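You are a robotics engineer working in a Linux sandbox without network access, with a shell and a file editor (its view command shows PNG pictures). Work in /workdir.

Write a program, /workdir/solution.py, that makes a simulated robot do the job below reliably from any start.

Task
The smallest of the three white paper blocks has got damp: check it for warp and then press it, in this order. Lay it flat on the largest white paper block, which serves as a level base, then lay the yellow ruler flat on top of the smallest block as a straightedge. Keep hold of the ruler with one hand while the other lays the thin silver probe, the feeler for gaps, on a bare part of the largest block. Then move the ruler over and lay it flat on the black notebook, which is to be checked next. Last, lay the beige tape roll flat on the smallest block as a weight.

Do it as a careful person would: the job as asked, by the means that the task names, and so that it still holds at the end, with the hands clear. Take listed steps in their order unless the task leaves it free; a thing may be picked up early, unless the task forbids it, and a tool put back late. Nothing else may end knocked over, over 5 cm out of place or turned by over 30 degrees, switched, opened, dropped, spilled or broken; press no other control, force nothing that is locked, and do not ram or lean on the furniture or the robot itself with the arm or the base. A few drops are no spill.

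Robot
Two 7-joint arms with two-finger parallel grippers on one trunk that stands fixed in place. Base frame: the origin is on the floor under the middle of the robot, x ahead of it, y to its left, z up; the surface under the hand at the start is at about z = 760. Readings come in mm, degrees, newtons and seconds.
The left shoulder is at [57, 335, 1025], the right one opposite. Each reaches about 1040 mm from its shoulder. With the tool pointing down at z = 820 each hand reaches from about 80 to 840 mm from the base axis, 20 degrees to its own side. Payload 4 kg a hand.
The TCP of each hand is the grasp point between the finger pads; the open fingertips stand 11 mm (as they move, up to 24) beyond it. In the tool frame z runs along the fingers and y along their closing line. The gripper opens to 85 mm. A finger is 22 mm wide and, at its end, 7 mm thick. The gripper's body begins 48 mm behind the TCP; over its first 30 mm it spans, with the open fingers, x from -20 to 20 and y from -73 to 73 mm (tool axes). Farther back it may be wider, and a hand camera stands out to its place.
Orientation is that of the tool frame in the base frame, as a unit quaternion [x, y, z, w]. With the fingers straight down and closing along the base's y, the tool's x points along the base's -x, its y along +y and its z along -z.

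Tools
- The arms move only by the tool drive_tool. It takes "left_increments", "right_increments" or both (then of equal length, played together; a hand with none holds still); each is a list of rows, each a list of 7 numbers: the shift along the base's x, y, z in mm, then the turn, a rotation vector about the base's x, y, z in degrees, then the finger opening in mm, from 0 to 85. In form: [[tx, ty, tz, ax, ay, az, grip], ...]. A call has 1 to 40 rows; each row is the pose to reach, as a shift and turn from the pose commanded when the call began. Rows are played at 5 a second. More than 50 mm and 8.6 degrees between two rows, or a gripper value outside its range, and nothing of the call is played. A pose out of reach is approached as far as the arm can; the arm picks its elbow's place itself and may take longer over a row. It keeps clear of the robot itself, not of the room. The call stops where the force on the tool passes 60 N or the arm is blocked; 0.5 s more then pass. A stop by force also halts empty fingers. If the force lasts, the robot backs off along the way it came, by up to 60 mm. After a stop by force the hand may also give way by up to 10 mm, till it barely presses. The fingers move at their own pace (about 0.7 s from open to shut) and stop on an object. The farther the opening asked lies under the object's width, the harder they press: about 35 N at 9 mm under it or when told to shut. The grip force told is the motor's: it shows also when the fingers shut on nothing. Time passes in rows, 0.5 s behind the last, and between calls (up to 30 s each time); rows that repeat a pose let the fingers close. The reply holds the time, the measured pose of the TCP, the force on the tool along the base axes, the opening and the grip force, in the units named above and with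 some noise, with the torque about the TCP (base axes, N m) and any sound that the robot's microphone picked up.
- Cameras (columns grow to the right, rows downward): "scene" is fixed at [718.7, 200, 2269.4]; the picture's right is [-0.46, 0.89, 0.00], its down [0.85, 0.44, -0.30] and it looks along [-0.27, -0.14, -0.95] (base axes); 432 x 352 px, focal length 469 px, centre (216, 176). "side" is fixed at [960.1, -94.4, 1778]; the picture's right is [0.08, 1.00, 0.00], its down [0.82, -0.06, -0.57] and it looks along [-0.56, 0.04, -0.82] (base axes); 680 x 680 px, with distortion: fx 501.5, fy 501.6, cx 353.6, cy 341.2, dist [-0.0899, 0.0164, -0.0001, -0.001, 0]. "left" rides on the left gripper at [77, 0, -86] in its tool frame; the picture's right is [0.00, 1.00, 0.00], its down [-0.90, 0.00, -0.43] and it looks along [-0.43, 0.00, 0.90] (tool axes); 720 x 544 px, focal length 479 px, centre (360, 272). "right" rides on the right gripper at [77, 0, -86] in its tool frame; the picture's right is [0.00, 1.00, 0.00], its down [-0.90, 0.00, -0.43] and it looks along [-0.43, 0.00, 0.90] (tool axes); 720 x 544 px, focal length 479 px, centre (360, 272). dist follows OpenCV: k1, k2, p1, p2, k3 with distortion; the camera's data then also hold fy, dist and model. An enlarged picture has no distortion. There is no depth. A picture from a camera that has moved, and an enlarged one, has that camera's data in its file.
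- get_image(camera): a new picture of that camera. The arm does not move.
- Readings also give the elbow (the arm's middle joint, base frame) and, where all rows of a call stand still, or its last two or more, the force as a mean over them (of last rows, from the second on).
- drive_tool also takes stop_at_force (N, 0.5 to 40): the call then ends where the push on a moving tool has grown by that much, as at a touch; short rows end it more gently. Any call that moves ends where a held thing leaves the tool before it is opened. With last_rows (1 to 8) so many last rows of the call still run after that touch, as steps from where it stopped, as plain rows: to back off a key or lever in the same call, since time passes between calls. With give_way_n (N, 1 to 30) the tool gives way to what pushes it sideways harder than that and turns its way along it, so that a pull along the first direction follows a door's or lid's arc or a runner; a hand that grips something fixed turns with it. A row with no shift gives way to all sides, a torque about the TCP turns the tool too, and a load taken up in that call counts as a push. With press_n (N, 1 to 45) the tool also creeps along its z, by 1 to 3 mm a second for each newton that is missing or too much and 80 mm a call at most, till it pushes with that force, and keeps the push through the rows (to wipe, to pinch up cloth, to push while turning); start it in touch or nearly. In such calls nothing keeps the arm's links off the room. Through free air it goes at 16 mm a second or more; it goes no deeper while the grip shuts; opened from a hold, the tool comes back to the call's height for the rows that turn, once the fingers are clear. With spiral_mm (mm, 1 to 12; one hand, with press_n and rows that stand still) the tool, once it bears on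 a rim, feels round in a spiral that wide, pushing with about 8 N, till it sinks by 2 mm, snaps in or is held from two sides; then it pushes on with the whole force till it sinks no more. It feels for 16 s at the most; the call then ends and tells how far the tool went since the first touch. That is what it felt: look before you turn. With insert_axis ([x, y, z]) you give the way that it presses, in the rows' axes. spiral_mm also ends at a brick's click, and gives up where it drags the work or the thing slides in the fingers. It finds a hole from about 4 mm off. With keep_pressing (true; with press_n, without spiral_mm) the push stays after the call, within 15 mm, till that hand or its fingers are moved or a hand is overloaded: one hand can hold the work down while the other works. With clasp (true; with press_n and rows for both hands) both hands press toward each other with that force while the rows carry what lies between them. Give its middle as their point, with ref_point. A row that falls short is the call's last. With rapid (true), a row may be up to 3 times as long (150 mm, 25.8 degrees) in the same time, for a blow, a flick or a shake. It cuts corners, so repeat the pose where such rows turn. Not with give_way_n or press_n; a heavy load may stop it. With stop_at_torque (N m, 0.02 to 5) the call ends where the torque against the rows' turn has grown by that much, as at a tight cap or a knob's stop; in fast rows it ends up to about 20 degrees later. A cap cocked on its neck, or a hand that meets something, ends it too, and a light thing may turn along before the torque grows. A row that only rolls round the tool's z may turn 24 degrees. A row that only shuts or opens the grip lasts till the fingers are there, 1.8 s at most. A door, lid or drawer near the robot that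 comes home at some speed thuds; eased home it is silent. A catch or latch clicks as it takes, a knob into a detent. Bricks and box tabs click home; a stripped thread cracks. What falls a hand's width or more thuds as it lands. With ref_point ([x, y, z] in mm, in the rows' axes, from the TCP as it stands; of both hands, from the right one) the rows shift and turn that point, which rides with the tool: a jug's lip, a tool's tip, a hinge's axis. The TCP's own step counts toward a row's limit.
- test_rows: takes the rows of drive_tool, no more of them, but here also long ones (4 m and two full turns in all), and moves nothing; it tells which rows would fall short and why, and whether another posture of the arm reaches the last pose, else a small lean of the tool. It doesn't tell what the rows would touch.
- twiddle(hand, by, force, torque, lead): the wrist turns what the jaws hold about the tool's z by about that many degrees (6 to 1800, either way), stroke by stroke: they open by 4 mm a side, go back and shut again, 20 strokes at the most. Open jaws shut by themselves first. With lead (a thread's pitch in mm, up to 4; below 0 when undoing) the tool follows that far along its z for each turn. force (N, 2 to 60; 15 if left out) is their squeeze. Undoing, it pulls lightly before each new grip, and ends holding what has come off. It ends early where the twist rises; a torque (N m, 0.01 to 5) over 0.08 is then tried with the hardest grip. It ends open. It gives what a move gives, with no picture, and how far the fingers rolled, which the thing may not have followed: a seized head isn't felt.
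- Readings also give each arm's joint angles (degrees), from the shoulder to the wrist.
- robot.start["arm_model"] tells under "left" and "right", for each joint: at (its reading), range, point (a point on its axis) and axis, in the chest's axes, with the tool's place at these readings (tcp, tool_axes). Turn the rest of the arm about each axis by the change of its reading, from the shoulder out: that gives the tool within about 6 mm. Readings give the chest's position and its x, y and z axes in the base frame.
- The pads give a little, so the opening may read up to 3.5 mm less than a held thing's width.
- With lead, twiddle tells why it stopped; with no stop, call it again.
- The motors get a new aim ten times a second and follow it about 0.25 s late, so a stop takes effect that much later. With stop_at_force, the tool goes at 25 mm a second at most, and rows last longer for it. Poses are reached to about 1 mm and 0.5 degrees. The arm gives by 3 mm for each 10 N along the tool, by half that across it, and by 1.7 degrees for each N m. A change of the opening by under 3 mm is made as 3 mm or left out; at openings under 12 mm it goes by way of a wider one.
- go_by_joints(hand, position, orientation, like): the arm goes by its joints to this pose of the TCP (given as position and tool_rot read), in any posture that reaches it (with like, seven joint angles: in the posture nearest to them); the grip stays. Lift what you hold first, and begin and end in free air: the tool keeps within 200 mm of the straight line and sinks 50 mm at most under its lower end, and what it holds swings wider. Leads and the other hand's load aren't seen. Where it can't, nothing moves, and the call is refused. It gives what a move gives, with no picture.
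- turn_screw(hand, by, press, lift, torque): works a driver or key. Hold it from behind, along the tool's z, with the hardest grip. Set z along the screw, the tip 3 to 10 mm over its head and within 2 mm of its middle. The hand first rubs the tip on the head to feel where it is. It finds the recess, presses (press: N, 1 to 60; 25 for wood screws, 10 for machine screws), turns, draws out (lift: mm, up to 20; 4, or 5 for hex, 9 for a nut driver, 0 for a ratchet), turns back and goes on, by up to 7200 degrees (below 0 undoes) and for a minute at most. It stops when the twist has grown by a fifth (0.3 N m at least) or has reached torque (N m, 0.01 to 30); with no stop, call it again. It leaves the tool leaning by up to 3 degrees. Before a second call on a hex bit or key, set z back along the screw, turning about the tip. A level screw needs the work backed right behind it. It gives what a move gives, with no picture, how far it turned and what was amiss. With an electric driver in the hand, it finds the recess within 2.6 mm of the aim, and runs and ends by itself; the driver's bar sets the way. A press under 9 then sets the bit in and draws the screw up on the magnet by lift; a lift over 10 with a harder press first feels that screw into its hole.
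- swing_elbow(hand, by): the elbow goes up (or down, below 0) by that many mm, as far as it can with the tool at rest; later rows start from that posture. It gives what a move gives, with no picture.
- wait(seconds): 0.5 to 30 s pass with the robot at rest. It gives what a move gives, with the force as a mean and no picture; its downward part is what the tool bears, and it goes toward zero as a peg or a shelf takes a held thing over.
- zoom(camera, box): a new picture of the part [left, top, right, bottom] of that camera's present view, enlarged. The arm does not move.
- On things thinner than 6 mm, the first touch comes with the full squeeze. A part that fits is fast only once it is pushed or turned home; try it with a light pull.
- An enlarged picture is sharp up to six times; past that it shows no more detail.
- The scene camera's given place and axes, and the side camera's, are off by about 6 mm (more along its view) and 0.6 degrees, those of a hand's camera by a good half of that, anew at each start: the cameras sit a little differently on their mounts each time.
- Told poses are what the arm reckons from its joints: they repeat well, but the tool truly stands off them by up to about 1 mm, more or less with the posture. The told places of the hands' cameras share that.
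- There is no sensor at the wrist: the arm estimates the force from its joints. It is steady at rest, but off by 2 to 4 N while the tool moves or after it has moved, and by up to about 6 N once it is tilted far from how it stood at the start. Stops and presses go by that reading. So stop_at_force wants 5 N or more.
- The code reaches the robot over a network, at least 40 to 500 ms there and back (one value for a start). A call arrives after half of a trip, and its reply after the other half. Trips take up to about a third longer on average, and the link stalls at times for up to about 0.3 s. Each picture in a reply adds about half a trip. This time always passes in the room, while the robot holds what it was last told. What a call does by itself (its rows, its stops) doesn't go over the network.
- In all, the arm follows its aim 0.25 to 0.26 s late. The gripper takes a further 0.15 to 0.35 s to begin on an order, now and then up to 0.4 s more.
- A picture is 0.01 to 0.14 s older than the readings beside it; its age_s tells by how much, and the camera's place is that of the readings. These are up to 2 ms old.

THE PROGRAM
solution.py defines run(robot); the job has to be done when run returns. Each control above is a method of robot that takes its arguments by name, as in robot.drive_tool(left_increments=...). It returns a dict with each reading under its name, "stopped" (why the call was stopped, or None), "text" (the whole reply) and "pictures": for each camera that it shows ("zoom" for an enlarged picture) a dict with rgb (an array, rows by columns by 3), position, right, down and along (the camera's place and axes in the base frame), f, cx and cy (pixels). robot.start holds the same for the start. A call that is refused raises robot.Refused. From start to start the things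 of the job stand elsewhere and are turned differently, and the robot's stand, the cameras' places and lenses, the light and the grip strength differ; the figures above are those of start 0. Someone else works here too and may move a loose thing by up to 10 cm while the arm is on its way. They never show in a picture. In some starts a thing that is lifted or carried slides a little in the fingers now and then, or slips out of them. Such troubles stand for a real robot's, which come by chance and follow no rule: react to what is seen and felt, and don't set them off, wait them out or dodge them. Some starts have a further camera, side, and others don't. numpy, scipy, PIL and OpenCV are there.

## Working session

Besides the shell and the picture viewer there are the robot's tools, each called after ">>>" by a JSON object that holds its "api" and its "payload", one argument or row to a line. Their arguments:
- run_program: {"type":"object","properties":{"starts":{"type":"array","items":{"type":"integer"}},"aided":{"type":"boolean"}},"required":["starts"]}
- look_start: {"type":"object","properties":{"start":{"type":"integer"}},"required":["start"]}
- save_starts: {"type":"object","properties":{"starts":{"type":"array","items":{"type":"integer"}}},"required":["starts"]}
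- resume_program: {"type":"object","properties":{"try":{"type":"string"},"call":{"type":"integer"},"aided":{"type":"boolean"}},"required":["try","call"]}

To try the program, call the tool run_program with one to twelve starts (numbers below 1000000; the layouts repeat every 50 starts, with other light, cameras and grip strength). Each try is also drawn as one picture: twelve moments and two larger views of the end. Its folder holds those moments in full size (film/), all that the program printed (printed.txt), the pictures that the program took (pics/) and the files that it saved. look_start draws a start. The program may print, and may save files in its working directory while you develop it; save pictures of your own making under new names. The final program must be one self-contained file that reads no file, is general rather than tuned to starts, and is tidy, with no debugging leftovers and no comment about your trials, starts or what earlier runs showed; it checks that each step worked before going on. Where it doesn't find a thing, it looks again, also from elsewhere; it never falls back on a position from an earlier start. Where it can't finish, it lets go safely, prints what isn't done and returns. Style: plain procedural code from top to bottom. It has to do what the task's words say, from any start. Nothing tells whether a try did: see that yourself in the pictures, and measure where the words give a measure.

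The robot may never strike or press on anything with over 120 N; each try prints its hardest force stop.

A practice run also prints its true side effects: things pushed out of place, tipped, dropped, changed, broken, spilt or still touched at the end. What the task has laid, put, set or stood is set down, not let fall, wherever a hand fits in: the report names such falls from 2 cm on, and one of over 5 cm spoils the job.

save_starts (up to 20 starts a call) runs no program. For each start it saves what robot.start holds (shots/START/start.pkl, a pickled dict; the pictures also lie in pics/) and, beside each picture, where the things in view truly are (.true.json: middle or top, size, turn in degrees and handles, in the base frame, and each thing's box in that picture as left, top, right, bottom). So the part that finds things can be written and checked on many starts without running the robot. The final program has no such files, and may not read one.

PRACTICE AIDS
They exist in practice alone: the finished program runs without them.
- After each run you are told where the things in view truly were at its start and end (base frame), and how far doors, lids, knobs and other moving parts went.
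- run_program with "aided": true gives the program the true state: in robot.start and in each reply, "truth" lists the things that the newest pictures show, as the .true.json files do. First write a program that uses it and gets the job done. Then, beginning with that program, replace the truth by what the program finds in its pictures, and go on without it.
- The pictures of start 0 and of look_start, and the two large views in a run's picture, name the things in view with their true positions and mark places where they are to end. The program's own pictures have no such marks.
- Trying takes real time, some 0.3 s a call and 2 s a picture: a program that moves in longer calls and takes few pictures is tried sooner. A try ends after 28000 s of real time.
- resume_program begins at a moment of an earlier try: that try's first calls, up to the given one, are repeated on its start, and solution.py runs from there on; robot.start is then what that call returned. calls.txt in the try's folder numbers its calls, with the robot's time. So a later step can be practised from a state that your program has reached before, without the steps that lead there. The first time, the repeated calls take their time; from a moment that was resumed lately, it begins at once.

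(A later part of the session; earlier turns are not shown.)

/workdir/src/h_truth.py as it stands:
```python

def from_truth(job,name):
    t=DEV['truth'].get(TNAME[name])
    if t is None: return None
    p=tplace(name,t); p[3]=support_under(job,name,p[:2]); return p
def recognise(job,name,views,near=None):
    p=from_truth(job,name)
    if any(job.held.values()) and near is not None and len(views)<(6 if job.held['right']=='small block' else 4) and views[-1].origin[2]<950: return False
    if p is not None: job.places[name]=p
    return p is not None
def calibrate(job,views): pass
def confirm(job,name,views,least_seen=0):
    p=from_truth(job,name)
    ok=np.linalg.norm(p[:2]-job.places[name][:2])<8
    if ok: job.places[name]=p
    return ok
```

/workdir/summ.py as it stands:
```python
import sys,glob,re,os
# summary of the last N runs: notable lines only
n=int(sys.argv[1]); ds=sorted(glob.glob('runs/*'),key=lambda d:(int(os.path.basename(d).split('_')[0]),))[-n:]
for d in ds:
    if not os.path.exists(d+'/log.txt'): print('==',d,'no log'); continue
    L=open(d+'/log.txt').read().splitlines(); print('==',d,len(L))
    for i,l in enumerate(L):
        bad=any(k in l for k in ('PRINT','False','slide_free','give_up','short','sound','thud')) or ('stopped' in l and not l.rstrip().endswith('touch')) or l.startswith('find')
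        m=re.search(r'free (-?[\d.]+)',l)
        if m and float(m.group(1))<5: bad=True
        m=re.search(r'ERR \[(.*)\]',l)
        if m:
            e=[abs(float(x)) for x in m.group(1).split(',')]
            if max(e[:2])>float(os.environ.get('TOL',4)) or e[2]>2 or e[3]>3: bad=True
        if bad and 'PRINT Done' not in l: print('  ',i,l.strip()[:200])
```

>>> {"api": "run_program", "payload": {
  "starts": [2,3,8,20,12,25,27,10],
  "aided": true
}}

```text
start 2: the program ran to its end; ended at 144 s after 95 calls; force stops 0; side effects: none; picture: runs/010_start2/film.png
truly, at the start (base frame, mm): postcard block middle [467.0, -146.0, 765.0], turned 111.0 degrees; large paper block middle [416.0, 145.0, 765.0], turned 174.0 degrees; ruler middle [537.0, 421.0, 761.0], turned -89.0 degrees; stirring probe middle [566.0, -196.0, 764.0], turned 90.0 degrees; notebook middle [399.0, 452.0, 766.0], turned -5.0 degrees; masking tape middle [385.0, -353.0, 772.0], turned 76.0 degrees; quinacridone gold half pan middle [648.0, 260.0, 765.0], turned 12.0 degrees; naphthol red half pan middle [658.0, 230.0, 765.0], turned -92.0 degrees; alizarin crimson half pan middle [658.0, 209.0, 765.0], turned -91.0 degrees; ultramarine blue half pan middle [657.0, 182.0, 765.0], turned -84.0 degrees; quinacridone red half pan middle [667.0, 249.0, 765.0], turned -98.0 degrees; quinacridone burnt orange half pan middle [664.0, 275.0, 765.0], turned -56.0 degrees; french ultramarine half pan middle [653.0, 158.0, 765.0], turned -84.0 degrees; quinacridone gold tube middle [634.0, 106.0, 766.0], turned 3.0 degrees; sap green half pan middle [655.0, 138.0, 765.0], turned -92.0 degrees; arylide yellow deep half pan middle [667.0, 316.0, 765.0], turned 4.0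 degrees
truly, at the end (base frame, mm): postcard block middle [463.0, 140.0, 775.0], turned 85.0 degrees; large paper block middle [416.0, 145.0, 765.0], turned 174.0 degrees; ruler middle [399.0, 451.0, 774.0], turned -95.0 degrees; stirring probe middle [317.0, 155.0, 773.0], turned 83.0 degrees; notebook middle [399.0, 452.0, 766.0], turned -5.0 degrees; masking tape middle [463.0, 140.0, 792.0], turned 77.0 degrees; watercolor block middle [645.0, 500.0, 765.0], turned -87.0 degrees; pencil middle [660.0, -370.0, 764.0], turned 6.0 degrees; fine marker middle [634.0, -297.0, 765.0], turned -96.0 degrees; sponge middle [615.0, 655.0, 776.0]; arylide yellow deep half pan middle [667.0, 316.0, 765.0], turned 4.0 degrees; quinacridone gold half pan middle [648.0, 260.0, 765.0], turned 12.0 degrees; quinacridone burnt orange half pan middle [664.0, 275.0, 765.0], turned -56.0 degrees; marker cap middle [684.0, -302.0, 765.0], turned -96.0 degrees; cerulean blue tube middle [634.0, -225.0, 768.0], turned -87.0 degrees; round brush middle [743.0, 501.0, 764.0], turned 91.0 degrees
truly, parts that move: palette tin lid turns from 0 (shut) to 182 (open) degrees: 182 at the start, 182 to 182 on the way, 182 at the end
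Done.

start 3: the program ran to its end; ended at 156 s after 95 calls; force stops 0; side effects: none; picture: runs/010_start3/film.png
truly, at the start (base frame, mm): postcard block middle [575.0, -175.0, 765.0], turned -170.0 degrees; large paper block middle [523.0, 128.0, 765.0], turned 155.0 degrees; ruler middle [527.0, 438.0, 761.0], turned -142.0 degrees; stirring probe middle [643.0, -356.0, 764.0], turned 89.0 degrees; notebook middle [481.0, 647.0, 766.0], turned -87.0 degrees; masking tape middle [496.0, -342.0, 772.0], turned -32.0 degrees; quinacridone gold half pan middle [748.0, 260.0, 765.0], turned 12.0 degrees; quinacridone burnt orange half pan middle [764.0, 275.0, 765.0], turned -56.0 degrees; arylide yellow deep half pan middle [767.0, 316.0, 765.0], turned 4.0 degrees; naphthol red half pan middle [758.0, 230.0, 765.0], turned -92.0 degrees; quinacridone red half pan middle [767.0, 249.0, 765.0], turned -98.0 degrees; alizarin crimson half pan middle [758.0, 209.0, 765.0], turned -91.0 degrees; ultramarine blue half pan middle [757.0, 182.0, 765.0], turned -84.0 degrees; french ultramarine half pan middle [753.0, 158.0, 765.0], turned -84.0 degrees; quinacridone gold tube middle [734.0, 106.0, 766.0], turned 3.0 degrees; sap green half pan middle [755.0, 138.0, 765.0], turned -92.0 degrees
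truly, at the end (base frame, mm): postcard block middle [485.0, 143.0, 775.0], turned 157.0 degrees; large paper block middle [523.0, 128.0, 765.0], turned 155.0 degrees; ruler middle [481.0, 647.0, 774.0], turned 3.0 degrees; stirring probe middle [614.0, 85.0, 773.0], turned 65.0 degrees; notebook middle [481.0, 647.0, 766.0], turned -87.0 degrees; masking tape middle [485.0, 143.0, 792.0], turned -33.0 degrees; watercolor block middle [745.0, 500.0, 765.0], turned -87.0 degrees; pencil middle [760.0, -370.0, 764.0], turned 6.0 degrees; fine marker middle [734.0, -297.0, 765.0], turned -96.0 degrees; sponge middle [715.0, 655.0, 776.0]; arylide yellow deep half pan middle [767.0, 316.0, 765.0], turned 4.0 degrees; quinacridone gold half pan middle [748.0, 260.0, 765.0], turned 12.0 degrees; quinacridone burnt orange half pan middle [764.0, 275.0, 765.0], turned -56.0 degrees; cerulean blue tube middle [734.0, -225.0, 768.0], turned -87.0 degrees; marker cap middle [784.0, -302.0, 765.0], turned -96.0 degrees; quinacridone red half pan middle [767.0, 249.0, 765.0], turned -98.0 degrees
truly, parts that move: palette tin lid turns from 0 (shut) to 182 (open) degrees: 182 at the start, 182 to 182 on the way, 182 at the end; scale tare button slides from 0 (shut) to 2 (open) mm: -0 at the start, -0 to -0 on the way, -0 at the end
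Done.

start 8: the program ran to its end; ended at 192 s after 125 calls; force stops 0; side effects: none; picture: runs/010_start8/film.png
truly, at the start (base frame, mm): postcard block middle [542.0, -320.0, 765.0], turned -81.0 degrees; large paper block middle [500.0, -77.0, 765.0], turned 80.0 degrees; ruler middle [610.0, 300.0, 761.0], turned -90.0 degrees; stirring probe middle [581.0, -427.0, 764.0], turned -180.0 degrees; notebook middle [482.0, 294.0, 766.0], turned -176.0 degrees; masking tape middle [509.0, -547.0, 772.0], turned 176.0 degrees; cerulean blue tube middle [734.0, -325.0, 768.0], turned -87.0 degrees; burnt sienna tube middle [728.0, -288.0, 768.0], turned -94.0 degrees; fine marker middle [734.0, -397.0, 765.0], turned -96.0 degrees; burnt sienna tube cap middle [765.0, -290.0, 770.0], turned -94.0 degrees; cerulean blue tube cap middle [771.0, -323.0, 770.0], turned -87.0 degrees; pencil middle [760.0, -470.0, 764.0], turned 6.0 degrees; marker cap middle [784.0, -402.0, 765.0], turned -96.0 degrees; palette tin middle [730.0, -170.0, 767.0], turned -90.0 degrees; palette tin lid middle [803.0, -170.0, 766.0], turned to 182.0 degrees (shut 0.0, open 182.0); blank half pan middle [870.0, -298.0, 766.0], turned -60.0 degrees
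truly, at the end (base frame, mm): postcard block middle [505.0, -42.0, 775.0], turned -100.0 degrees; large paper block middle [500.0, -77.0, 765.0], turned 80.0 degrees; ruler middle [482.0, 294.0, 774.0], turned -96.0 degrees; stirring probe middle [483.0, -176.0, 773.0], turned 170.0 degrees; notebook middle [482.0, 294.0, 766.0], turned -176.0 degrees; masking tape middle [504.0, -44.0, 792.0], turned 176.0 degrees; sponge middle [715.0, 555.0, 776.0]; fine marker middle [734.0, -397.0, 765.0], turned -96.0 degrees; watercolor block middle [745.0, 400.0, 765.0], turned -87.0 degrees; pencil middle [760.0, -470.0, 764.0], turned 6.0 degrees; cerulean blue tube middle [734.0, -325.0, 768.0], turned -87.0 degrees; burnt sienna tube middle [728.0, -288.0, 768.0], turned -94.0 degrees; marker cap middle [784.0, -402.0, 765.0], turned -96.0 degrees; cerulean blue tube cap middle [771.0, -323.0, 770.0], turned -87.0 degrees; burnt sienna tube cap middle [765.0, -290.0, 770.0], turned -94.0 degrees
truly, parts that move: palette tin lid turns from 0 (shut) to 182 (open) degrees: 182 at the start, 182 to 182 on the way, 182 at the end; scale tare button slides from 0 (shut) to 2 (open) mm: -0 at the start, -0 to -0 on the way, -0 at the end
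The ruler is not in the left hand.
Done.

start 20: the program ran to its end; ended at 173 s after 104 calls; force stops 0; side effects: none; picture: runs/010_start20/film.png
truly, at the start (base frame, mm): postcard block middle [364.0, -185.0, 765.0], turned -73.0 degrees; large paper block middle [430.0, 50.0, 765.0], turned -90.0 degrees; ruler middle [510.0, 350.0, 761.0], turned -90.0 degrees; stirring probe middle [344.0, -384.0, 764.0], turned 92.0 degrees; notebook middle [384.0, 281.0, 766.0], turned -87.0 degrees; masking tape middle [456.0, -439.0, 772.0], turned -128.0 degrees; fine marker middle [634.0, -347.0, 765.0], turned -96.0 degrees; quinacridone gold tube middle [634.0, 56.0, 766.0], turned 3.0 degrees; pencil middle [660.0, -420.0, 764.0], turned 6.0 degrees; cerulean blue tube middle [634.0, -275.0, 768.0], turned -87.0 degrees; french ultramarine half pan middle [653.0, 108.0, 765.0], turned -84.0 degrees; sap green half pan middle [655.0, 88.0, 765.0], turned -92.0 degrees; leaf green half pan middle [655.0, 65.0, 765.0], turned -88.0 degrees; marker cap middle [684.0, -352.0, 765.0], turned -96.0 degrees; ultramarine blue half pan middle [657.0, 132.0, 765.0], turned -84.0 degrees; cerulean blue tube cap middle [671.0, -273.0, 770.0], turned -87.0 degrees
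truly, at the end (base frame, mm): postcard block middle [427.0, 88.0, 775.0], turned -90.0 degrees; large paper block middle [430.0, 50.0, 765.0], turned -90.0 degrees; ruler middle [385.0, 280.0, 774.0], turned -177.0 degrees; stirring probe middle [430.0, -49.0, 773.0], turned 180.0 degrees; notebook middle [384.0, 281.0, 766.0], turned -87.0 degrees; masking tape middle [426.0, 87.0, 792.0], turned -126.0 degrees; watercolor block middle [645.0, 450.0, 765.0], turned -87.0 degrees; sponge middle [615.0, 605.0, 776.0]; fine marker middle [634.0, -347.0, 765.0], turned -96.0 degrees; pencil middle [660.0, -420.0, 764.0], turned 6.0 degrees; cerulean blue tube middle [634.0, -275.0, 768.0], turned -87.0 degrees; marker cap middle [684.0, -352.0, 765.0], turned -96.0 degrees; burnt sienna tube middle [628.0, -238.0, 768.0], turned -94.0 degrees; arylide yellow deep half pan middle [667.0, 266.0, 765.0], turned 4.0 degrees; round brush middle [743.0, 451.0, 764.0], turned 91.0 degrees; quinacridone burnt orange half pan middle [664.0, 225.0, 765.0], turned -56.0 degrees
truly, parts that move: palette tin lid turns from 0 (shut) to 182 (open) degrees: 182 at the start, 182 to 182 on the way, 182 at the end
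Done.

start 12: the program ran to its end; ended at 274 s after 152 calls; force stops 0; side effects: none; picture: runs/010_start12/film.png
truly, at the start (base frame, mm): postcard block middle [450.0, -165.0, 765.0], turned 40.0 degrees; large paper block middle [509.0, 68.0, 765.0], turned 5.0 degrees; ruler middle [561.0, 392.0, 761.0], turned 94.0 degrees; stirring probe middle [560.0, -200.0, 764.0], turned -90.0 degrees; notebook middle [438.0, 529.0, 766.0], turned -8.0 degrees; masking tape middle [540.0, -504.0, 772.0], turned 34.0 degrees; palette tin middle [680.0, -120.0, 767.0], turned -90.0 degrees; burnt sienna tube middle [678.0, -238.0, 768.0], turned -94.0 degrees; cerulean blue tube middle [684.0, -275.0, 768.0], turned -87.0 degrees; burnt sienna tube cap middle [715.0, -240.0, 770.0], turned -94.0 degrees; quinacridone gold half pan middle [698.0, 210.0, 765.0], turned 12.0 degrees; cerulean blue tube cap middle [721.0, -273.0, 770.0], turned -87.0 degrees; palette tin lid middle [753.0, -120.0, 766.0], turned to 182.0 degrees (shut 0.0, open 182.0); naphthol red half pan middle [708.0, 180.0, 765.0], turned -92.0 degrees; alizarin crimson half pan middle [708.0, 159.0, 765.0], turned -91.0 degrees; quinacridone burnt orange half pan middle [714.0, 225.0, 765.0], turned -56.0 degrees
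truly, at the end (base frame, mm): postcard block middle [545.0, 71.0, 775.0], turned 5.0 degrees; large paper block middle [509.0, 68.0, 765.0], turned 5.0 degrees; ruler middle [440.0, 529.0, 774.0], turned 83.0 degrees; stirring probe middle [410.0, 59.0, 773.0], turned -85.0 degrees; notebook middle [441.0, 529.0, 766.0], turned -7.0 degrees; masking tape middle [544.0, 71.0, 792.0], turned 30.0 degrees; watercolor block middle [695.0, 450.0, 765.0], turned -87.0 degrees; sponge middle [665.0, 605.0, 776.0]; fine marker middle [684.0, -347.0, 765.0], turned -96.0 degrees; pencil middle [710.0, -420.0, 764.0], turned 6.0 degrees; cerulean blue tube middle [684.0, -275.0, 768.0], turned -87.0 degrees; marker cap middle [734.0, -352.0, 765.0], turned -96.0 degrees; burnt sienna tube middle [678.0, -238.0, 768.0], turned -94.0 degrees; cerulean blue tube cap middle [721.0, -273.0, 770.0], turned -87.0 degrees; arylide yellow deep half pan middle [717.0, 266.0, 765.0], turned 4.0 degrees; burnt sienna tube cap middle [715.0, -240.0, 770.0], turned -94.0 degrees
truly, parts that move: palette tin lid turns from 0 (shut) to 182 (open) degrees: 182 at the start, 182 to 182 on the way, 182 at the end; scale tare button slides from 0 (shut) to 2 (open) mm: -0 at the start, -0 to -0 on the way, -0 at the end
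A hand met something beside the small block.
The ruler is not in the left hand.
The tape did not come to rest on the small block.
The tape did not come to rest on the small block.
Done.

start 25: the program ran to its end; ended at 213 s after 140 calls; force stops 0; side effects: none; picture: runs/010_start25/film.png
truly, at the start (base frame, mm): postcard block middle [475.0, -264.0, 765.0], turned 74.0 degrees; large paper block middle [511.0, 73.0, 765.0], turned -166.0 degrees; ruler middle [623.0, 364.0, 761.0], turned -86.0 degrees; stirring probe middle [571.0, -315.0, 764.0], turned 83.0 degrees; notebook middle [467.0, 371.0, 766.0], turned 2.0 degrees; masking tape middle [471.0, -436.0, 772.0], turned -94.0 degrees; fine marker middle [734.0, -297.0, 765.0], turned -96.0 degrees; quinacridone gold tube middle [734.0, 106.0, 766.0], turned 3.0 degrees; pencil middle [760.0, -370.0, 764.0], turned 6.0 degrees; cerulean blue tube middle [734.0, -225.0, 768.0], turned -87.0 degrees; quinacridone gold half pan middle [748.0, 260.0, 765.0], turned 12.0 degrees; french ultramarine half pan middle [753.0, 158.0, 765.0], turned -84.0 degrees; alizarin crimson half pan middle [758.0, 209.0, 765.0], turned -91.0 degrees; ultramarine blue half pan middle [757.0, 182.0, 765.0], turned -84.0 degrees; naphthol red half pan middle [758.0, 230.0, 765.0], turned -92.0 degrees; sap green half pan middle [755.0, 138.0, 765.0], turned -92.0 degrees
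truly, at the end (base frame, mm): postcard block middle [557.0, 87.0, 775.0], turned 104.0 degrees; large paper block middle [511.0, 73.0, 765.0], turned -166.0 degrees; ruler middle [468.0, 372.0, 774.0], turned -88.0 degrees; stirring probe middle [418.0, 51.0, 773.0], turned 103.0 degrees; notebook middle [467.0, 371.0, 766.0], turned 2.0 degrees; masking tape middle [557.0, 87.0, 792.0], turned -92.0 degrees; watercolor block middle [745.0, 500.0, 765.0], turned -87.0 degrees; pencil middle [760.0, -370.0, 764.0], turned 6.0 degrees; sponge middle [715.0, 655.0, 776.0]; fine marker middle [734.0, -297.0, 765.0], turned -96.0 degrees; arylide yellow deep half pan middle [767.0, 316.0, 765.0], turned 4.0 degrees; quinacridone gold half pan middle [748.0, 260.0, 765.0], turned 12.0 degrees; quinacridone burnt orange half pan middle [764.0, 275.0, 765.0], turned -56.0 degrees; cerulean blue tube middle [734.0, -225.0, 768.0], turned -87.0 degrees; marker cap middle [784.0, -302.0, 765.0], turned -96.0 degrees; quinacridone red half pan middle [767.0, 249.0, 765.0], turned -98.0 degrees
truly, parts that move: palette tin lid turns from 0 (shut) to 182 (open) degrees: 182 at the start, 182 to 182 on the way, 182 at the end
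The probe is not in the right hand.
The ruler is not in the left hand.
Done.

start 27: the program ran to its end; ended at 173 s after 106 calls; force stops 0; side effects: none; picture: runs/010_start27/film.png
truly, at the start (base frame, mm): postcard block middle [488.0, -186.0, 765.0], turned 5.0 degrees; large paper block middle [474.0, 29.0, 765.0], turned 155.0 degrees; ruler middle [460.0, 229.0, 761.0], turned 1.0 degrees; stirring probe middle [576.0, -349.0, 764.0], turned -86.0 degrees; notebook middle [459.0, 447.0, 766.0], turned -52.0 degrees; masking tape middle [467.0, -382.0, 772.0], turned -143.0 degrees; burnt sienna tube middle [678.0, -238.0, 768.0], turned -94.0 degrees; cerulean blue tube middle [684.0, -275.0, 768.0], turned -87.0 degrees; quinacridone gold half pan middle [698.0, 210.0, 765.0], turned 12.0 degrees; fine marker middle [684.0, -347.0, 765.0], turned -96.0 degrees; naphthol red half pan middle [708.0, 180.0, 765.0], turned -92.0 degrees; alizarin crimson half pan middle [708.0, 159.0, 765.0], turned -91.0 degrees; quinacridone burnt orange half pan middle [714.0, 225.0, 765.0], turned -56.0 degrees; quinacridone red half pan middle [717.0, 199.0, 765.0], turned -98.0 degrees; ultramarine blue half pan middle [707.0, 132.0, 765.0], turned -84.0 degrees; arylide yellow deep half pan middle [717.0, 266.0, 765.0], turned 4.0 degrees
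truly, at the end (base frame, mm): postcard block middle [437.0, 46.0, 775.0], turned -25.0 degrees; large paper block middle [474.0, 29.0, 765.0], turned 155.0 degrees; ruler middle [459.0, 448.0, 774.0], turned 38.0 degrees; stirring probe middle [564.0, -13.0, 773.0], turned -115.0 degrees; notebook middle [459.0, 447.0, 766.0], turned -52.0 degrees; masking tape middle [436.0, 47.0, 792.0], turned -143.0 degrees; watercolor block middle [695.0, 450.0, 765.0], turned -87.0 degrees; sponge middle [665.0, 605.0, 776.0]; fine marker middle [684.0, -347.0, 765.0], turned -96.0 degrees; pencil middle [710.0, -420.0, 764.0], turned 6.0 degrees; cerulean blue tube middle [684.0, -275.0, 768.0], turned -87.0 degrees; marker cap middle [734.0, -352.0, 765.0], turned -96.0 degrees; burnt sienna tube middle [678.0, -238.0, 768.0], turned -94.0 degrees; cerulean blue tube cap middle [721.0, -273.0, 770.0], turned -87.0 degrees; arylide yellow deep half pan middle [717.0, 266.0, 765.0], turned 4.0 degrees; burnt sienna tube cap middle [715.0, -240.0, 770.0], turned -94.0 degrees
truly, parts that move: palette tin lid turns from 0 (shut) to 182 (open) degrees: 182 at the start, 182 to 182 on the way, 182 at the end
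The ruler is not in the left hand.
Done.

start 10: the program ran to its end; ended at 168 s after 96 calls; force stops 0; side effects: none; picture: runs/010_start10/film.png
truly, at the start (base frame, mm): postcard block middle [425.0, -283.0, 765.0], turned 64.0 degrees; large paper block middle [480.0, 100.0, 765.0], turned -90.0 degrees; ruler middle [560.0, 400.0, 761.0], turned -90.0 degrees; stirring probe middle [604.0, 31.0, 764.0], turned -105.0 degrees; notebook middle [435.0, 436.0, 766.0], turned -2.0 degrees; masking tape middle [411.0, -469.0, 772.0], turned 18.0 degrees; quinacridone gold half pan middle [698.0, 260.0, 765.0], turned 12.0 degrees; naphthol red half pan middle [708.0, 230.0, 765.0], turned -92.0 degrees; alizarin crimson half pan middle [708.0, 209.0, 765.0], turned -91.0 degrees; burnt sienna tube middle [678.0, -188.0, 768.0], turned -94.0 degrees; quinacridone burnt orange half pan middle [714.0, 275.0, 765.0], turned -56.0 degrees; quinacridone red half pan middle [717.0, 249.0, 765.0], turned -98.0 degrees; ultramarine blue half pan middle [707.0, 182.0, 765.0], turned -84.0 degrees; french ultramarine half pan middle [703.0, 158.0, 765.0], turned -84.0 degrees; quinacridone gold tube middle [684.0, 106.0, 766.0], turned 3.0 degrees; cerulean blue tube middle [684.0, -225.0, 768.0], turned -87.0 degrees
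truly, at the end (base frame, mm): postcard block middle [480.0, 143.0, 775.0], turned 88.0 degrees; large paper block middle [480.0, 100.0, 765.0], turned -90.0 degrees; ruler middle [435.0, 436.0, 774.0], turned -92.0 degrees; stirring probe middle [478.0, 0.0, 773.0], turned 0.0 degrees; notebook middle [435.0, 436.0, 766.0], turned -2.0 degrees; masking tape middle [480.0, 142.0, 792.0], turned 19.0 degrees; watercolor block middle [695.0, 500.0, 765.0], turned -87.0 degrees; pencil middle [710.0, -370.0, 764.0], turned 6.0 degrees; fine marker middle [684.0, -297.0, 765.0], turned -96.0 degrees; sponge middle [665.0, 655.0, 776.0]; arylide yellow deep half pan middle [717.0, 316.0, 765.0], turned 4.0 degrees; quinacridone gold half pan middle [698.0, 260.0, 765.0], turned 12.0 degrees; quinacridone burnt orange half pan middle [714.0, 275.0, 765.0], turned -56.0 degrees; cerulean blue tube middle [684.0, -225.0, 768.0], turned -87.0 degrees; marker cap middle [734.0, -302.0, 765.0], turned -96.0 degrees; quinacridone red half pan middle [717.0, 249.0, 765.0], turned -98.0 degrees
truly, parts that move: palette tin lid turns from 0 (shut) to 182 (open) degrees: 182 at the start, 182 to 182 on the way, 182 at the end
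Done.
```

```bash
cd /workdir && wc -l src/*.py; python3 summ.py 8 | cut -c1-220; for s in 8 12 25 27; do echo "=== $s"; grep -B7 -A1 "PRINT The ruler is not" runs/010_start$s/log.txt | grep -v "view\|confirm" | cut -c1-200; done
```

```text
  294 src/a_head.py
  142 src/b_sight.py
  185 src/c_find.py
   77 src/d_look.py
  470 src/e_job.py
   70 src/h_log.py
   16 src/h_truth.py
   40 src/x_exp.py
 1294 total
== runs/010_start25 269
   69 39 t64.4 park |r [463.6, -437.4, 819.2] y-97 F[1.7, 1.7, -0.3] g0.0 j70 stopped in row 7 (right hand): the held thing left the tool
   71 PRINT The probe is not in the right hand.
   87 48 t76.8 park |l [557.6, 394.5, 817.7] y94 F[0.7, 0.0, -1.9] g22.0 j74 stopped in row 4 (left hand): the held thing left the tool
   89 PRINT The ruler is not in the left hand.
   95 confirm probe False [463.6, -437.9, -277.2, 760.0] ERR [-38.7, -38.0, -0.2, -24.4] cpu 0.0
   96 -> try_pinch False
   98 find right probe
   101 recognise probe True [502.3, -399.8, 83.0, 760.0] ERR [0.0, 0.0, 0.0, -24.4] cpu 0.0
   102 slide_free right probe
   103 54 t85.1 slide_free |r [502.0, -399.8, 848.3] y-7 F[1.2, 0.7, -0.2] g0.0 j144
   105 confirm probe True [502.3, -399.8, 83.0, 760.0] ERR [0.0, 0.0, 0.0, -24.4] cpu 0.0
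   109 59 t91.5 slide_free |r [502.3, -399.6, 848.4] y-7 F[1.3, 2.0, -1.5] g0.0 j144
   110 -> slide_free True
   111 find right probe
   114 recognise probe True [502.3, -399.8, 83.0, 760.0] ERR [0.0, 0.0, 0.0, -24.4] cpu 0.0
   115 slide_free right probe
   116 62 t96.5 slide_free |r [501.6, -399.9, 849.3] y-7 F[1.3, 2.6, -0.2] g0.0 j144
   118 confirm probe True [502.3, -399.8, 83.0, 760.0] ERR [0.0, 0.0, 0.0, -24.4] cpu 0.0
   121 66 t102.2 slide_free |r [502.1, -400.6, 848.8] y-7 F[0.6, 1.0, -0.5] g0.0 j144
   122 -> slide_free True
   123 find right probe
   126 recognise probe True [502.3, -399.8, 83.0, 760.0] ERR [0.0, 0.0, 0.0, -24.4] cpu 0.0
   127 grip probe mid [24.  0.] turn 0.0 open 14.5 free -4.0
   131 confirm probe True [502.3, -399.8, 83.0, 760.0] ERR [0.0, 0.0, 0.0, -24.4] cpu 0.0
   135 confirm probe True [502.3, -399.8, 83.0, 760.0] ERR [0.0, 0.0, 0.0, -24.4] cpu 0.0
   144 slide_free left ruler
   145 78 t121.3 slide_free |l [556.9, 406.8, 849.3] y4 F[0.3, 0.6, -1.3] g0.0 j152
   147 confirm ruler False [556.7, 406.4, -86.0, 760.0] ERR [-40.3, 26.4, -0.0, 0.4] cpu 0.0
   148 -> slide_free True
   149 find left ruler
== runs/010_start27 203
   83 47 t79.1 try_pinch |l [460.3, 229.1, 818.1] y1 F[-0.1, 0.2, -0.9] g22.0 j123 stopped in row 5 (left hand): the held thing left the tool
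   85 PRINT The ruler is not in the left hand.
   86 -> try_pinch False
   88 find left ruler
== runs/010_start10 184
== runs/010_start2 183
== runs/010_start20 197
   72 slide_free left ruler
   73 40 t78.0 slide_free |l [508.9, 351.3, 849.8] y0 F[0.2, 0.4, -0.8] g0.0 j142
   78 44 t86.6 slide_free |l [533.5, 351.3, 786.6] y0 F[-2.3, 1.0, 8.6] g0.0 j140
   80 45 t88.9 slide_free |l [532.6, 351.3, 844.4] y0 F[-0.6, 0.1, 0.1] g0.0 j144
   81 -> slide_free True
   82 find left ruler
== runs/010_start3 185
   55 grip probe mid [12.  0.] turn 0.0 open 18.5 free 4.0
== runs/010_start12 298
   29 PRINT A hand met something beside the small block.
   30 -> try_clasp False
   38 confirm small block False [450.0, -165.0, 40.0, 760.0] ERR [12.0, -28.0, -1.0, 0.0] cpu 0.0
   39 find right small block
   146 80 t154.5 lay_on |l [455.9, 456.4, 818.1] y84 F[-1.4, 0.3, -0.8] g21.8 j82 stopped in row 17 (left hand): the held thing left the tool
   148 PRINT The ruler is not in the left hand.
   149 -> lay_on False
   154 confirm ruler False [456.0, 456.9, 84.2, 772.5] ERR [-7.0, 32.9, -0.8, -0.1] cpu 0.0
   155 find left ruler
   230 PRINT The tape did not come to rest on the small block.
   231 find_under_load right small block
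   237 recognise small block False [545.0, 71.0, 5.0, 770.0] ERR [0.0, 0.0, 0.0, 0.0] cpu 0.0
   241 recognise small block False [545.0, 71.0, 5.0, 770.0] ERR [0.0, 0.0, 0.0, 0.0] cpu 0.0
   245 recognise small block False [545.0, 71.0, 5.0, 770.0] ERR [0.0, 0.0, 0.0, 0.0] cpu 0.0
   258 PRINT The tape did not come to rest on the small block.
   259 find_under_load right small block
   265 recognise small block False [545.0, 71.0, 5.0, 770.0] ERR [0.0, 0.0, 0.0, 0.0] cpu 0.0
   269 recognise small block False [545.0, 71.0, 5.0, 770.0] ERR [0.0, 0.0, 0.0, 0.0] cpu 0.0
   273 recognise small block False [545.0, 71.0, 5.0, 770.0] ERR [0.0, 0.0, 0.0, 0.0] cpu 0.0
== runs/010_start8 241
   20 grip small block mid [0. 0.] turn 0.0 open None free 2.0
   123 66 t109.8 lay_on |l [489.8, 183.4, 818.7] y59 F[0.8, -2.5, -1.3] g22.0 j78 stopped in row 11 (left hand): the held thing left the tool
   125 PRINT The ruler is not in the left hand.
   126 -> lay_on False
   131 confirm ruler False [489.9, 183.4, -120.7, 760.0] ERR [-6.1, 34.4, 9.3, -12.6] cpu 0.0
   132 find left ruler
   135 recognise ruler True [496.0, 149.0, -130.0, 760.0] ERR [0.0, 0.0, 0.0, -12.6] cpu 0.0
   137 slide_free left ruler
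   138 71 t115.2 slide_free |l [495.6, 148.6, 849.1] y-40 F[2.7, -1.0, -1.5] g0.0 j160
   140 confirm ruler True [496.0, 149.0, -130.0, 760.0] ERR [0.0, 0.0, 0.0, -12.6] cpu 0.0
   144 76 t122.7 slide_free |l [496.1, 149.0, 848.9] y-40 F[2.8, 0.2, -2.0] g0.0 j160
   145 -> slide_free True
   146 find left ruler
   149 recognise ruler True [496.0, 149.0, -130.0, 760.0] ERR [0.0, 0.0, 0.0, -12.6] cpu 0.0
   150 slide_free left ruler
   151 79 t126.6 slide_free |l [495.8, 149.1, 848.3] y-40 F[1.1, 0.3, 1.0] g0.0 j160
   153 confirm ruler True [496.0, 149.0, -130.0, 760.0] ERR [0.0, 0.0, 0.0, -12.6] cpu 0.0
   157 84 t134.2 slide_free |l [495.7, 149.4, 849.1] y-40 F[3.1, 0.5, -1.7] g0.0 j159
   158 -> slide_free True
   159 find left ruler
   162 recognise ruler True [496.0, 149.0, -130.0, 760.0] ERR [0.0, 0.0, 0.0, -12.6] cpu 0.0
   163 grip ruler mid [0. 0.] turn 0.0 open 46.0 free -2.2
   167 confirm ruler True [496.0, 149.0, -130.0, 760.0] ERR [0.0, 0.0, 0.0, -12.6] cpu 0.0
   171 confirm ruler True [496.0, 149.0, -130.0, 760.0] ERR [0.0, 0.0, 0.0, -12.6] cpu 0.0
=== 8
    64 t106.3 park |r [439.5, -459.4, 979.8] y-45 F[-0.5, -1.7, 0.9] g18.0 j128 
move_onto left ruler notebook
lay_on left notebook
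    65 t107.3 lay_on |l [506.3, -37.0, 819.2] y-10 F[0.5, 0.3, -3.0] g33.8 j124 
        >> ruler [505.0, -36.0, 797.0] 170.0 tilt 1
    66 t109.8 lay_on |l [489.8, 183.4, 818.7] y59 F[0.8, -2.5, -1.3] g22.0 j78 stopped in row 11 (left hand): the held thing left the tool
        >> ruler [496.0, 149.0, 774.0] -130.0 tilt 1
PRINT The ruler is not in the left hand.
  -> lay_on False
=== 12
    78 t149.1 park |r [438.8, -460.2, 980.2] y-45 F[0.7, 0.3, -0.2] g18.7 j132 
move_onto left ruler notebook
lay_on left notebook
    79 t150.5 lay_on |l [550.8, 70.9, 818.8] y95 F[-1.8, 1.3, -0.8] g34.0 j36 
        >> ruler [551.0, 71.0, 797.0] 95.0 tilt 0
    80 t154.5 lay_on |l [455.9, 456.4, 818.1] y84 F[-1.4, 0.3, -0.8] g21.8 j82 stopped in row 17 (left hand): the held thing left the tool
        >> ruler [463.0, 424.0, 774.0] 85.0 tilt 0
PRINT The ruler is not in the left hand.
  -> lay_on False
=== 25
    45 t72.7 shut_on |l [624.1, 352.2, 781.5] y94 F[-0.3, 0.2, -1.9] g46.0 j71 
    46 t74.1 set_grip |l [624.8, 352.1, 783.0] y94 F[0.3, 0.7, 0.1] g33.8 j71 
    47 t75.7 try_pinch |l [624.3, 352.0, 817.9] y94 F[0.4, 0.2, -2.5] g33.8 j72 
        >> ruler [624.0, 364.0, 796.0] -86.0 tilt 0
  -> try_pinch True
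    48 t76.8 park |l [557.6, 394.5, 817.7] y94 F[0.7, 0.0, -1.9] g22.0 j74 stopped in row 4 (left hand): the held thing left the tool
        >> ruler [597.0, 380.0, 761.0] -86.0 tilt 0
PRINT The ruler is not in the left hand.
pick_up right probe
=== 27
    43 t74.3 touch_down |l [460.3, 229.6, 781.6] y1 F[0.0, 0.5, 1.6] g46.0 j120 stopped in row 15 (left hand): touch
    45 t75.5 shut_on |l [460.3, 229.6, 781.7] y1 F[-0.3, 0.6, 1.0] g46.0 j120 
    46 t77.2 set_grip |l [460.6, 229.8, 783.3] y1 F[0.7, 1.7, 3.8] g34.1 j120 
    47 t79.1 try_pinch |l [460.3, 229.1, 818.1] y1 F[-0.1, 0.2, -0.9] g22.0 j123 stopped in row 5 (left hand): the held thing left the tool
        >> ruler [460.0, 227.0, 761.0] 1.0 tilt 0
PRINT The ruler is not in the left hand.
  -> try_pinch False
```

```bash
cd /workdir && ls && cat build.sh && wc -l src/* && cat src/a_head.py
```

```text
__pycache__
base.py
build.sh
common.py
dev.py
pics
runs
shots
solution.py
src
start0
summ.py
t_bundle.py
t_survey.py
v
vv.py
#!/bin/bash
# build.sh truth|log|final
cd /workdir/src
cat a_head.py b_sight.py c_find.py d_look.py e_job.py > ../solution.py
[ "$1" = truth ] && cat h_truth.py h_log.py >> ../solution.py
[ "$1" = log ] && cat h_log.py >> ../solution.py
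python3 -m py_compile ../solution.py && wc -l ../solution.py
  294 src/a_head.py
  142 src/b_sight.py
  185 src/c_find.py
   77 src/d_look.py
  470 src/e_job.py
   70 src/h_log.py
   16 src/h_truth.py
   40 src/x_exp.py
 1294 total
"""Check the small paper block for warp, then press it under the tape roll.

Lengths are in mm and angles in degrees, in the base frame. A thing's place is
[x, y, heading of its long side, height of its underside]. A hand's pose is
(TCP position, yaw, lean): yaw is the way its camera faces, and lean tips the
tool about that direction.
"""
from types import SimpleNamespace

import cv2
import numpy as np
from scipy.optimize import least_squares
from scipy.spatial.transform import Rotation

TABLE = 760.0
SIDE = {"left": 1, "right": -1}
SHOULDER = {"left": np.array([57.0, 335.0, 1025.0]), "right": np.array([57.0, -335.0, 1025.0])}
ARM_SPAN = (245.0, 725.0)    # shoulder to wrist, nearly folded and nearly stretched
ARM_POSTURE = [-10.0, 25.0, -45.0, 85.0, 20.0, 80.0, 140.0]      # elbow up and out, wrist unwound
HAND_LENGTH = 309.0      # wrist to TCP
OPEN = 85.0

# Length, width and height. The probe's are those of its handle.
SIZE = {
    "large block": (260.0, 180.0, 10.0),
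    "small block": (150.0, 105.0, 10.0),
    "notebook": (210.0, 152.0, 12.5),
    "ruler": (312.0, 34.0, 3.0),
    "probe": (96.0, 6.5, 6.5),
    "tape": (112.0, 112.0, 25.0),
}
NEEDLE = 44.0            # the probe's thin end, ahead of its handle
TAPE_WALL = 18.0
SLACK = {"notebook": 3.0, "tape": 2.0}      # how far a soft or ragged rim may stray from its outline

HOVER = TABLE + 65.0     # fingertip height for the last look at a thing
CARRY = TABLE + 36.0     # fingertip height with a load: just over all that lies about
LOOKOUT = 430.0          # camera height over the table for a wide view
CLASP_LEAN = 15.0
CLASP_FORCE = 22.0
TRIES = 5

MAP_BOX = (150.0, 850.0, -780.0, 860.0)      # x from, x to, y from, y to


# ---------------------------------------------------------------- geometry

def heading(angle):
    return np.array([np.cos(np.radians(angle)), np.sin(np.radians(angle))])


def bearing(vector):
    return np.degrees(np.arctan2(vector[1], vector[0]))


def wrap(angle, period=360.0):
    return (angle + period / 2) % period - period / 2


def to_base(place, points):
    """Points given along and across a thing, as base x and y."""
    return place[:2] + np.asarray(points) @ np.array([heading(place[2]), heading(place[2] + 90)])


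def to_thing(place, points):
    return (np.asarray(points) - place[:2]) @ np.array([heading(place[2]), heading(place[2] + 90)]).T


def at_height(points, z):
    points = np.asarray(points, float)
    return np.concatenate([points, np.broadcast_to(z, points.shape[:-1])[..., None]], axis=-1)


def patch(u_from, u_to, v_from, v_to, step=4.0):
    """Points that cover a rectangle, its rim included."""
    u = np.linspace(u_from, u_to, int(abs(u_to - u_from) / step) + 2)
    v = np.linspace(v_from, v_to, int(abs(v_to - v_from) / step) + 2)
    return np.stack(np.meshgrid(u, v), axis=-1).reshape(-1, 2)


def footprint(name, grow=0.0):
    """The corners of a thing's outer outline, in its own axes."""
    u, v = SIZE[name][0] / 2 + grow, SIZE[name][1] / 2 + grow
    if name == "tape":
        return u * heading(np.arange(0, 360, 10)).T
    ahead = u + (NEEDLE if name == "probe" else 0.0)
    return np.array([[-u, -v], [ahead, -v], [ahead, v], [-u, v]])


def solid(name, place, grow=0.0):
    """The corners of a thing's body in the base frame."""
    corners = to_base(place, footprint(name, grow))
    return np.vstack([at_height(corners, place[3]), at_height(corners, place[3] + SIZE[name][2])])


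def lies_within(job, points, name, margin=0.0):
    half = np.array(SIZE[name][:2]) / 2 - margin
    return bool(np.all(np.abs(to_thing(job.places[name], points)) <= half))


def top_of(job, name):
    return job.places[name][3] + SIZE[name][2]


def support_under(job, name, point):
    """The height of the table, block or notebook that carries a thing at this point."""
    flat = ["large block", "notebook", "small block"]
    below = flat[:2] if name == "small block" else [] if name in flat else flat
    return max([TABLE] + [top_of(job, other) for other in below
                          if other in job.places and lies_within(job, point, other)])


def tip_length(gap):
    """How far the fingertips stand beyond the TCP at this opening."""
    return np.interp(gap, [0, 12, 25, 40, 55, 70, 85], [23.9, 24.2, 23.8, 22.3, 19.9, 16.2, 10.8])


def grip_width(name):
    return TAPE_WALL if name == "tape" else SIZE[name][1]


def attitude(yaw, lean=0.0):
    return Rotation.from_euler("ZXY", [yaw, lean, 180.0], degrees=True)


def easy_yaw(hand, point, yaw, period=180.0):
    """The least turned yaw of this direction that keeps the wrist off its end stop."""
    limit = bearing(point[:2] - SHOULDER[hand][:2]) - 20.0 * SIDE[hand]
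    return limit + SIDE[hand] * ((SIDE[hand] * (yaw - limit)) % period)


def in_reach(hand, pose):
    wrist = pose[0] - attitude(pose[1], pose[2]).apply([0.0, 0.0, HAND_LENGTH])
    return ARM_SPAN[0] < np.linalg.norm(wrist - SHOULDER[hand]) < ARM_SPAN[1]


# ------------------------------------------------------------------ motion

def position(job, hand):
    return np.array(job.now[hand + "_position"], float)


def rotation(job, hand):
    return Rotation.from_quat(job.now[hand + "_tool_rot"])


def gap(job, hand):
    return job.now[hand + "_finger_gap"]


def fingertips(job, hand):
    return position(job, hand) + rotation(job, hand).apply([0.0, 0.0, tip_length(gap(job, hand))])


def tip_height(job, hand):
    return fingertips(job, hand)[2]


def take_load(job, hand, name):
    """Note how a thing sits in the hand, so that its place can follow the hand."""
    place, tips = job.places[name], fingertips(job, hand)
    frame = np.array([*tips[:2], job.yaw[hand]])
    job.held[hand] = name
    job.seat[hand] = np.array([*to_thing(frame, place[:2]), wrap(place[2] - frame[2]), place[3] - tips[2]])


def drop_load(job, hand):
    """Note that the load has left the hand and lies on what is under it."""
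    name, job.held[hand] = job.held[hand], None
    job.places[name][3] = support_under(job, name, job.places[name][:2])


def drive(job, rows, **options):
    """Play rows, and keep up with each wrist's whole turns and each load's place."""
    increments = {hand + "_increments": np.round(hand_rows, 3).tolist() for hand, hand_rows in rows.items()}
    job.now = job.robot.drive_tool(**increments, **options)
    for hand in rows:
        job.yaw[hand] += wrap(bearing(rotation(job, hand).apply([-1.0, 0.0, 0.0])) - job.yaw[hand])
        if job.held[hand]:
            tips, seat = fingertips(job, hand), job.seat[hand]
            middle = to_base(np.array([*tips[:2], job.yaw[hand]]), seat[:2])
            job.places[job.held[hand]] = np.array([*middle, job.yaw[hand] + seat[2], tips[2] + seat[3]])
    return job.now["stopped"]


def row_to(job, hand, point, yaw, lean):
    turn = (attitude(yaw, lean) * rotation(job, hand).inv()).as_rotvec(degrees=True)
    return [*(point - position(job, hand)), *turn, job.grip[hand]]


def lean_of(job, hand):
    upright = Rotation.from_euler("z", -job.yaw[hand], degrees=True) * rotation(job, hand)
    return bearing(upright.apply([0.0, 1.0, 0.0])[1:])


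def move(job, goals, step=45.0, **options):
    """Take each hand straight to its pose. False if one was stopped or fell short."""
    starts = {hand: np.array([*position(job, hand), job.yaw[hand], lean_of(job, hand)]) for hand in goals}
    ways = {hand: np.array([*point, yaw, lean]) - starts[hand] for hand, (point, yaw, lean) in goals.items()}
    count = max(max(1.0, np.linalg.norm(way[:3]) / step, np.linalg.norm(way[3:]) / 7.0) for way in ways.values())
    shares = np.linspace(0.0, 1.0, int(np.ceil(count)) + 1)[1:]
    for part in np.array_split(shares, int(np.ceil(len(shares) / 22))):
        poses = {hand: starts[hand] + np.outer(part, ways[hand]) for hand in goals}
        rows = {hand: [row_to(job, hand, pose[:3], pose[3], pose[4]) for pose in poses[hand]] for hand in goals}
        if drive(job, rows, **options):
            return False
        for hand in goals:
            if np.linalg.norm(position(job, hand) - poses[hand][-1, :3]) > 4.0 or abs(job.yaw[hand] - poses[hand][-1, 3]) > 1.5:
                return False
    return True


def at_level(job, hand, z):
    """The hand's present pose with its fingertips at this height."""
    return position(job, hand) + [0.0, 0.0, z - tip_height(job, hand)], job.yaw[hand], lean_of(job, hand)


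def unwind(job, hand):
    """Bring an empty hand's arm into its usual posture, high over its own side of the desk."""
    point, yaw = np.array([450.0, 330.0 * SIDE[hand], TABLE + 300.0]), 20.0 * SIDE[hand]
    move(job, {hand: at_level(job, hand, max(tip_height(job, hand), TABLE + 160.0))})
    job.now = job.robot.go_by_joints(hand=hand, position=point.tolist(),
                                     orientation=attitude(yaw).as_quat().tolist(), like=ARM_POSTURE)
    job.yaw[hand] = yaw


def travel(job, goals):
    """Move through free air, rising first from among the things on the table. False if it did not get there."""
    loads = [job.held[hand] for hand in goals]
    for _ in range(2):
        low = {hand: at_level(job, hand, CARRY) for hand in goals if tip_height(job, hand) < CARRY - 4.0}
        if (not low or move(job, low, step=12.0)) and move(job, goals, step=25.0 if any(loads) else 45.0):
            return True
        if [holds(job, hand) for hand in goals] != loads:
            break
        for hand in goals:
            if not job.held[hand] and not -150.0 < job.now[hand + "_joint angles"][6] < 173.0:
                unwind(job, hand)
    return False


def set_grip(job, hand, opening):
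    job.grip[hand] = opening
    drive(job, {hand: [[0, 0, 0, 0, 0, 0, opening]] * 2})


def touch_down(job, hand, surface):
    """Lower the hand till it is felt to bear on something. Returns the fingertips' height."""
    goal = {hand: at_level(job, hand, TABLE - 6.0)}
    load, stopped_at = job.held[hand], np.inf
    while not move(job, goal, step=3.0, stop_at_force=6.0) and holds(job, hand) == load:
        height = tip_height(job, hand)
        if height < surface + 1.5 or height > stopped_at - 1.0:
            break
        stopped_at = height
    return tip_height(job, hand)


def clasp_holds(job):
    """Whether both hands press, and stand the small block's span apart."""
    apart = position(job, "left") - position(job, "right")
    forces = np.array(job.now["left_contact_force"]) - job.now["right_contact_force"]
    return forces @ apart / np.linalg.norm(apart) > 10.0 and 10.0 < np.linalg.norm(apart) - job.clasp_span < 30.0


def holds(job, hand):
    """The name of what the hand still holds, if anything; fingers that have lost their load close up."""
    name = job.held[hand]
    if name and not (clasp_holds(job) if name == "small block" else abs(gap(job, hand) - grip_width(name)) < 4.0):
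        print(f"The {name} is not in the {hand} hand.")
        drop_load(job, hand)
    return job.held[hand]


def let_go(job, hand, height=HOVER + 20.0):
    """Open a little where the load rests, and lift the fingers straight off it."""
    if job.held[hand]:
        drop_load(job, hand)
    set_grip(job, hand, min(OPEN, gap(job, hand) + 12.0))
    move(job, {hand: at_level(job, hand, height)}, step=15.0)


def park(job, hand):
    """Take a hand out to its own side: high when empty, low over a clear spot with a load."""
    spots = patch(380.0, 500.0, 400.0 * SIDE[hand], 520.0 * SIDE[hand], step=40.0)
    if holds(job, hand):
        room = room_around(job, job.held[hand], TABLE)
        spot = max(spots, key=lambda point: clearance(room, point[None]))
        travel(job, {hand: carry_pose(job, hand, spot, easy_yaw(hand, spot, job.yaw[hand]))})
        return
    spot = spots.mean(axis=0)
    if SIDE[hand] * position(job, hand)[1] < 250.0 and tip_height(job, hand) < HOVER - 10.0:
        travel(job, {hand: (at_height((spot + position(job, hand)[:2]) / 2, HOVER + 20.0), job.yaw[hand], 0.0)})
    travel(job, {hand: (at_height(spot, TABLE + 220.0), 45.0 * SIDE[hand], 0.0)})
```

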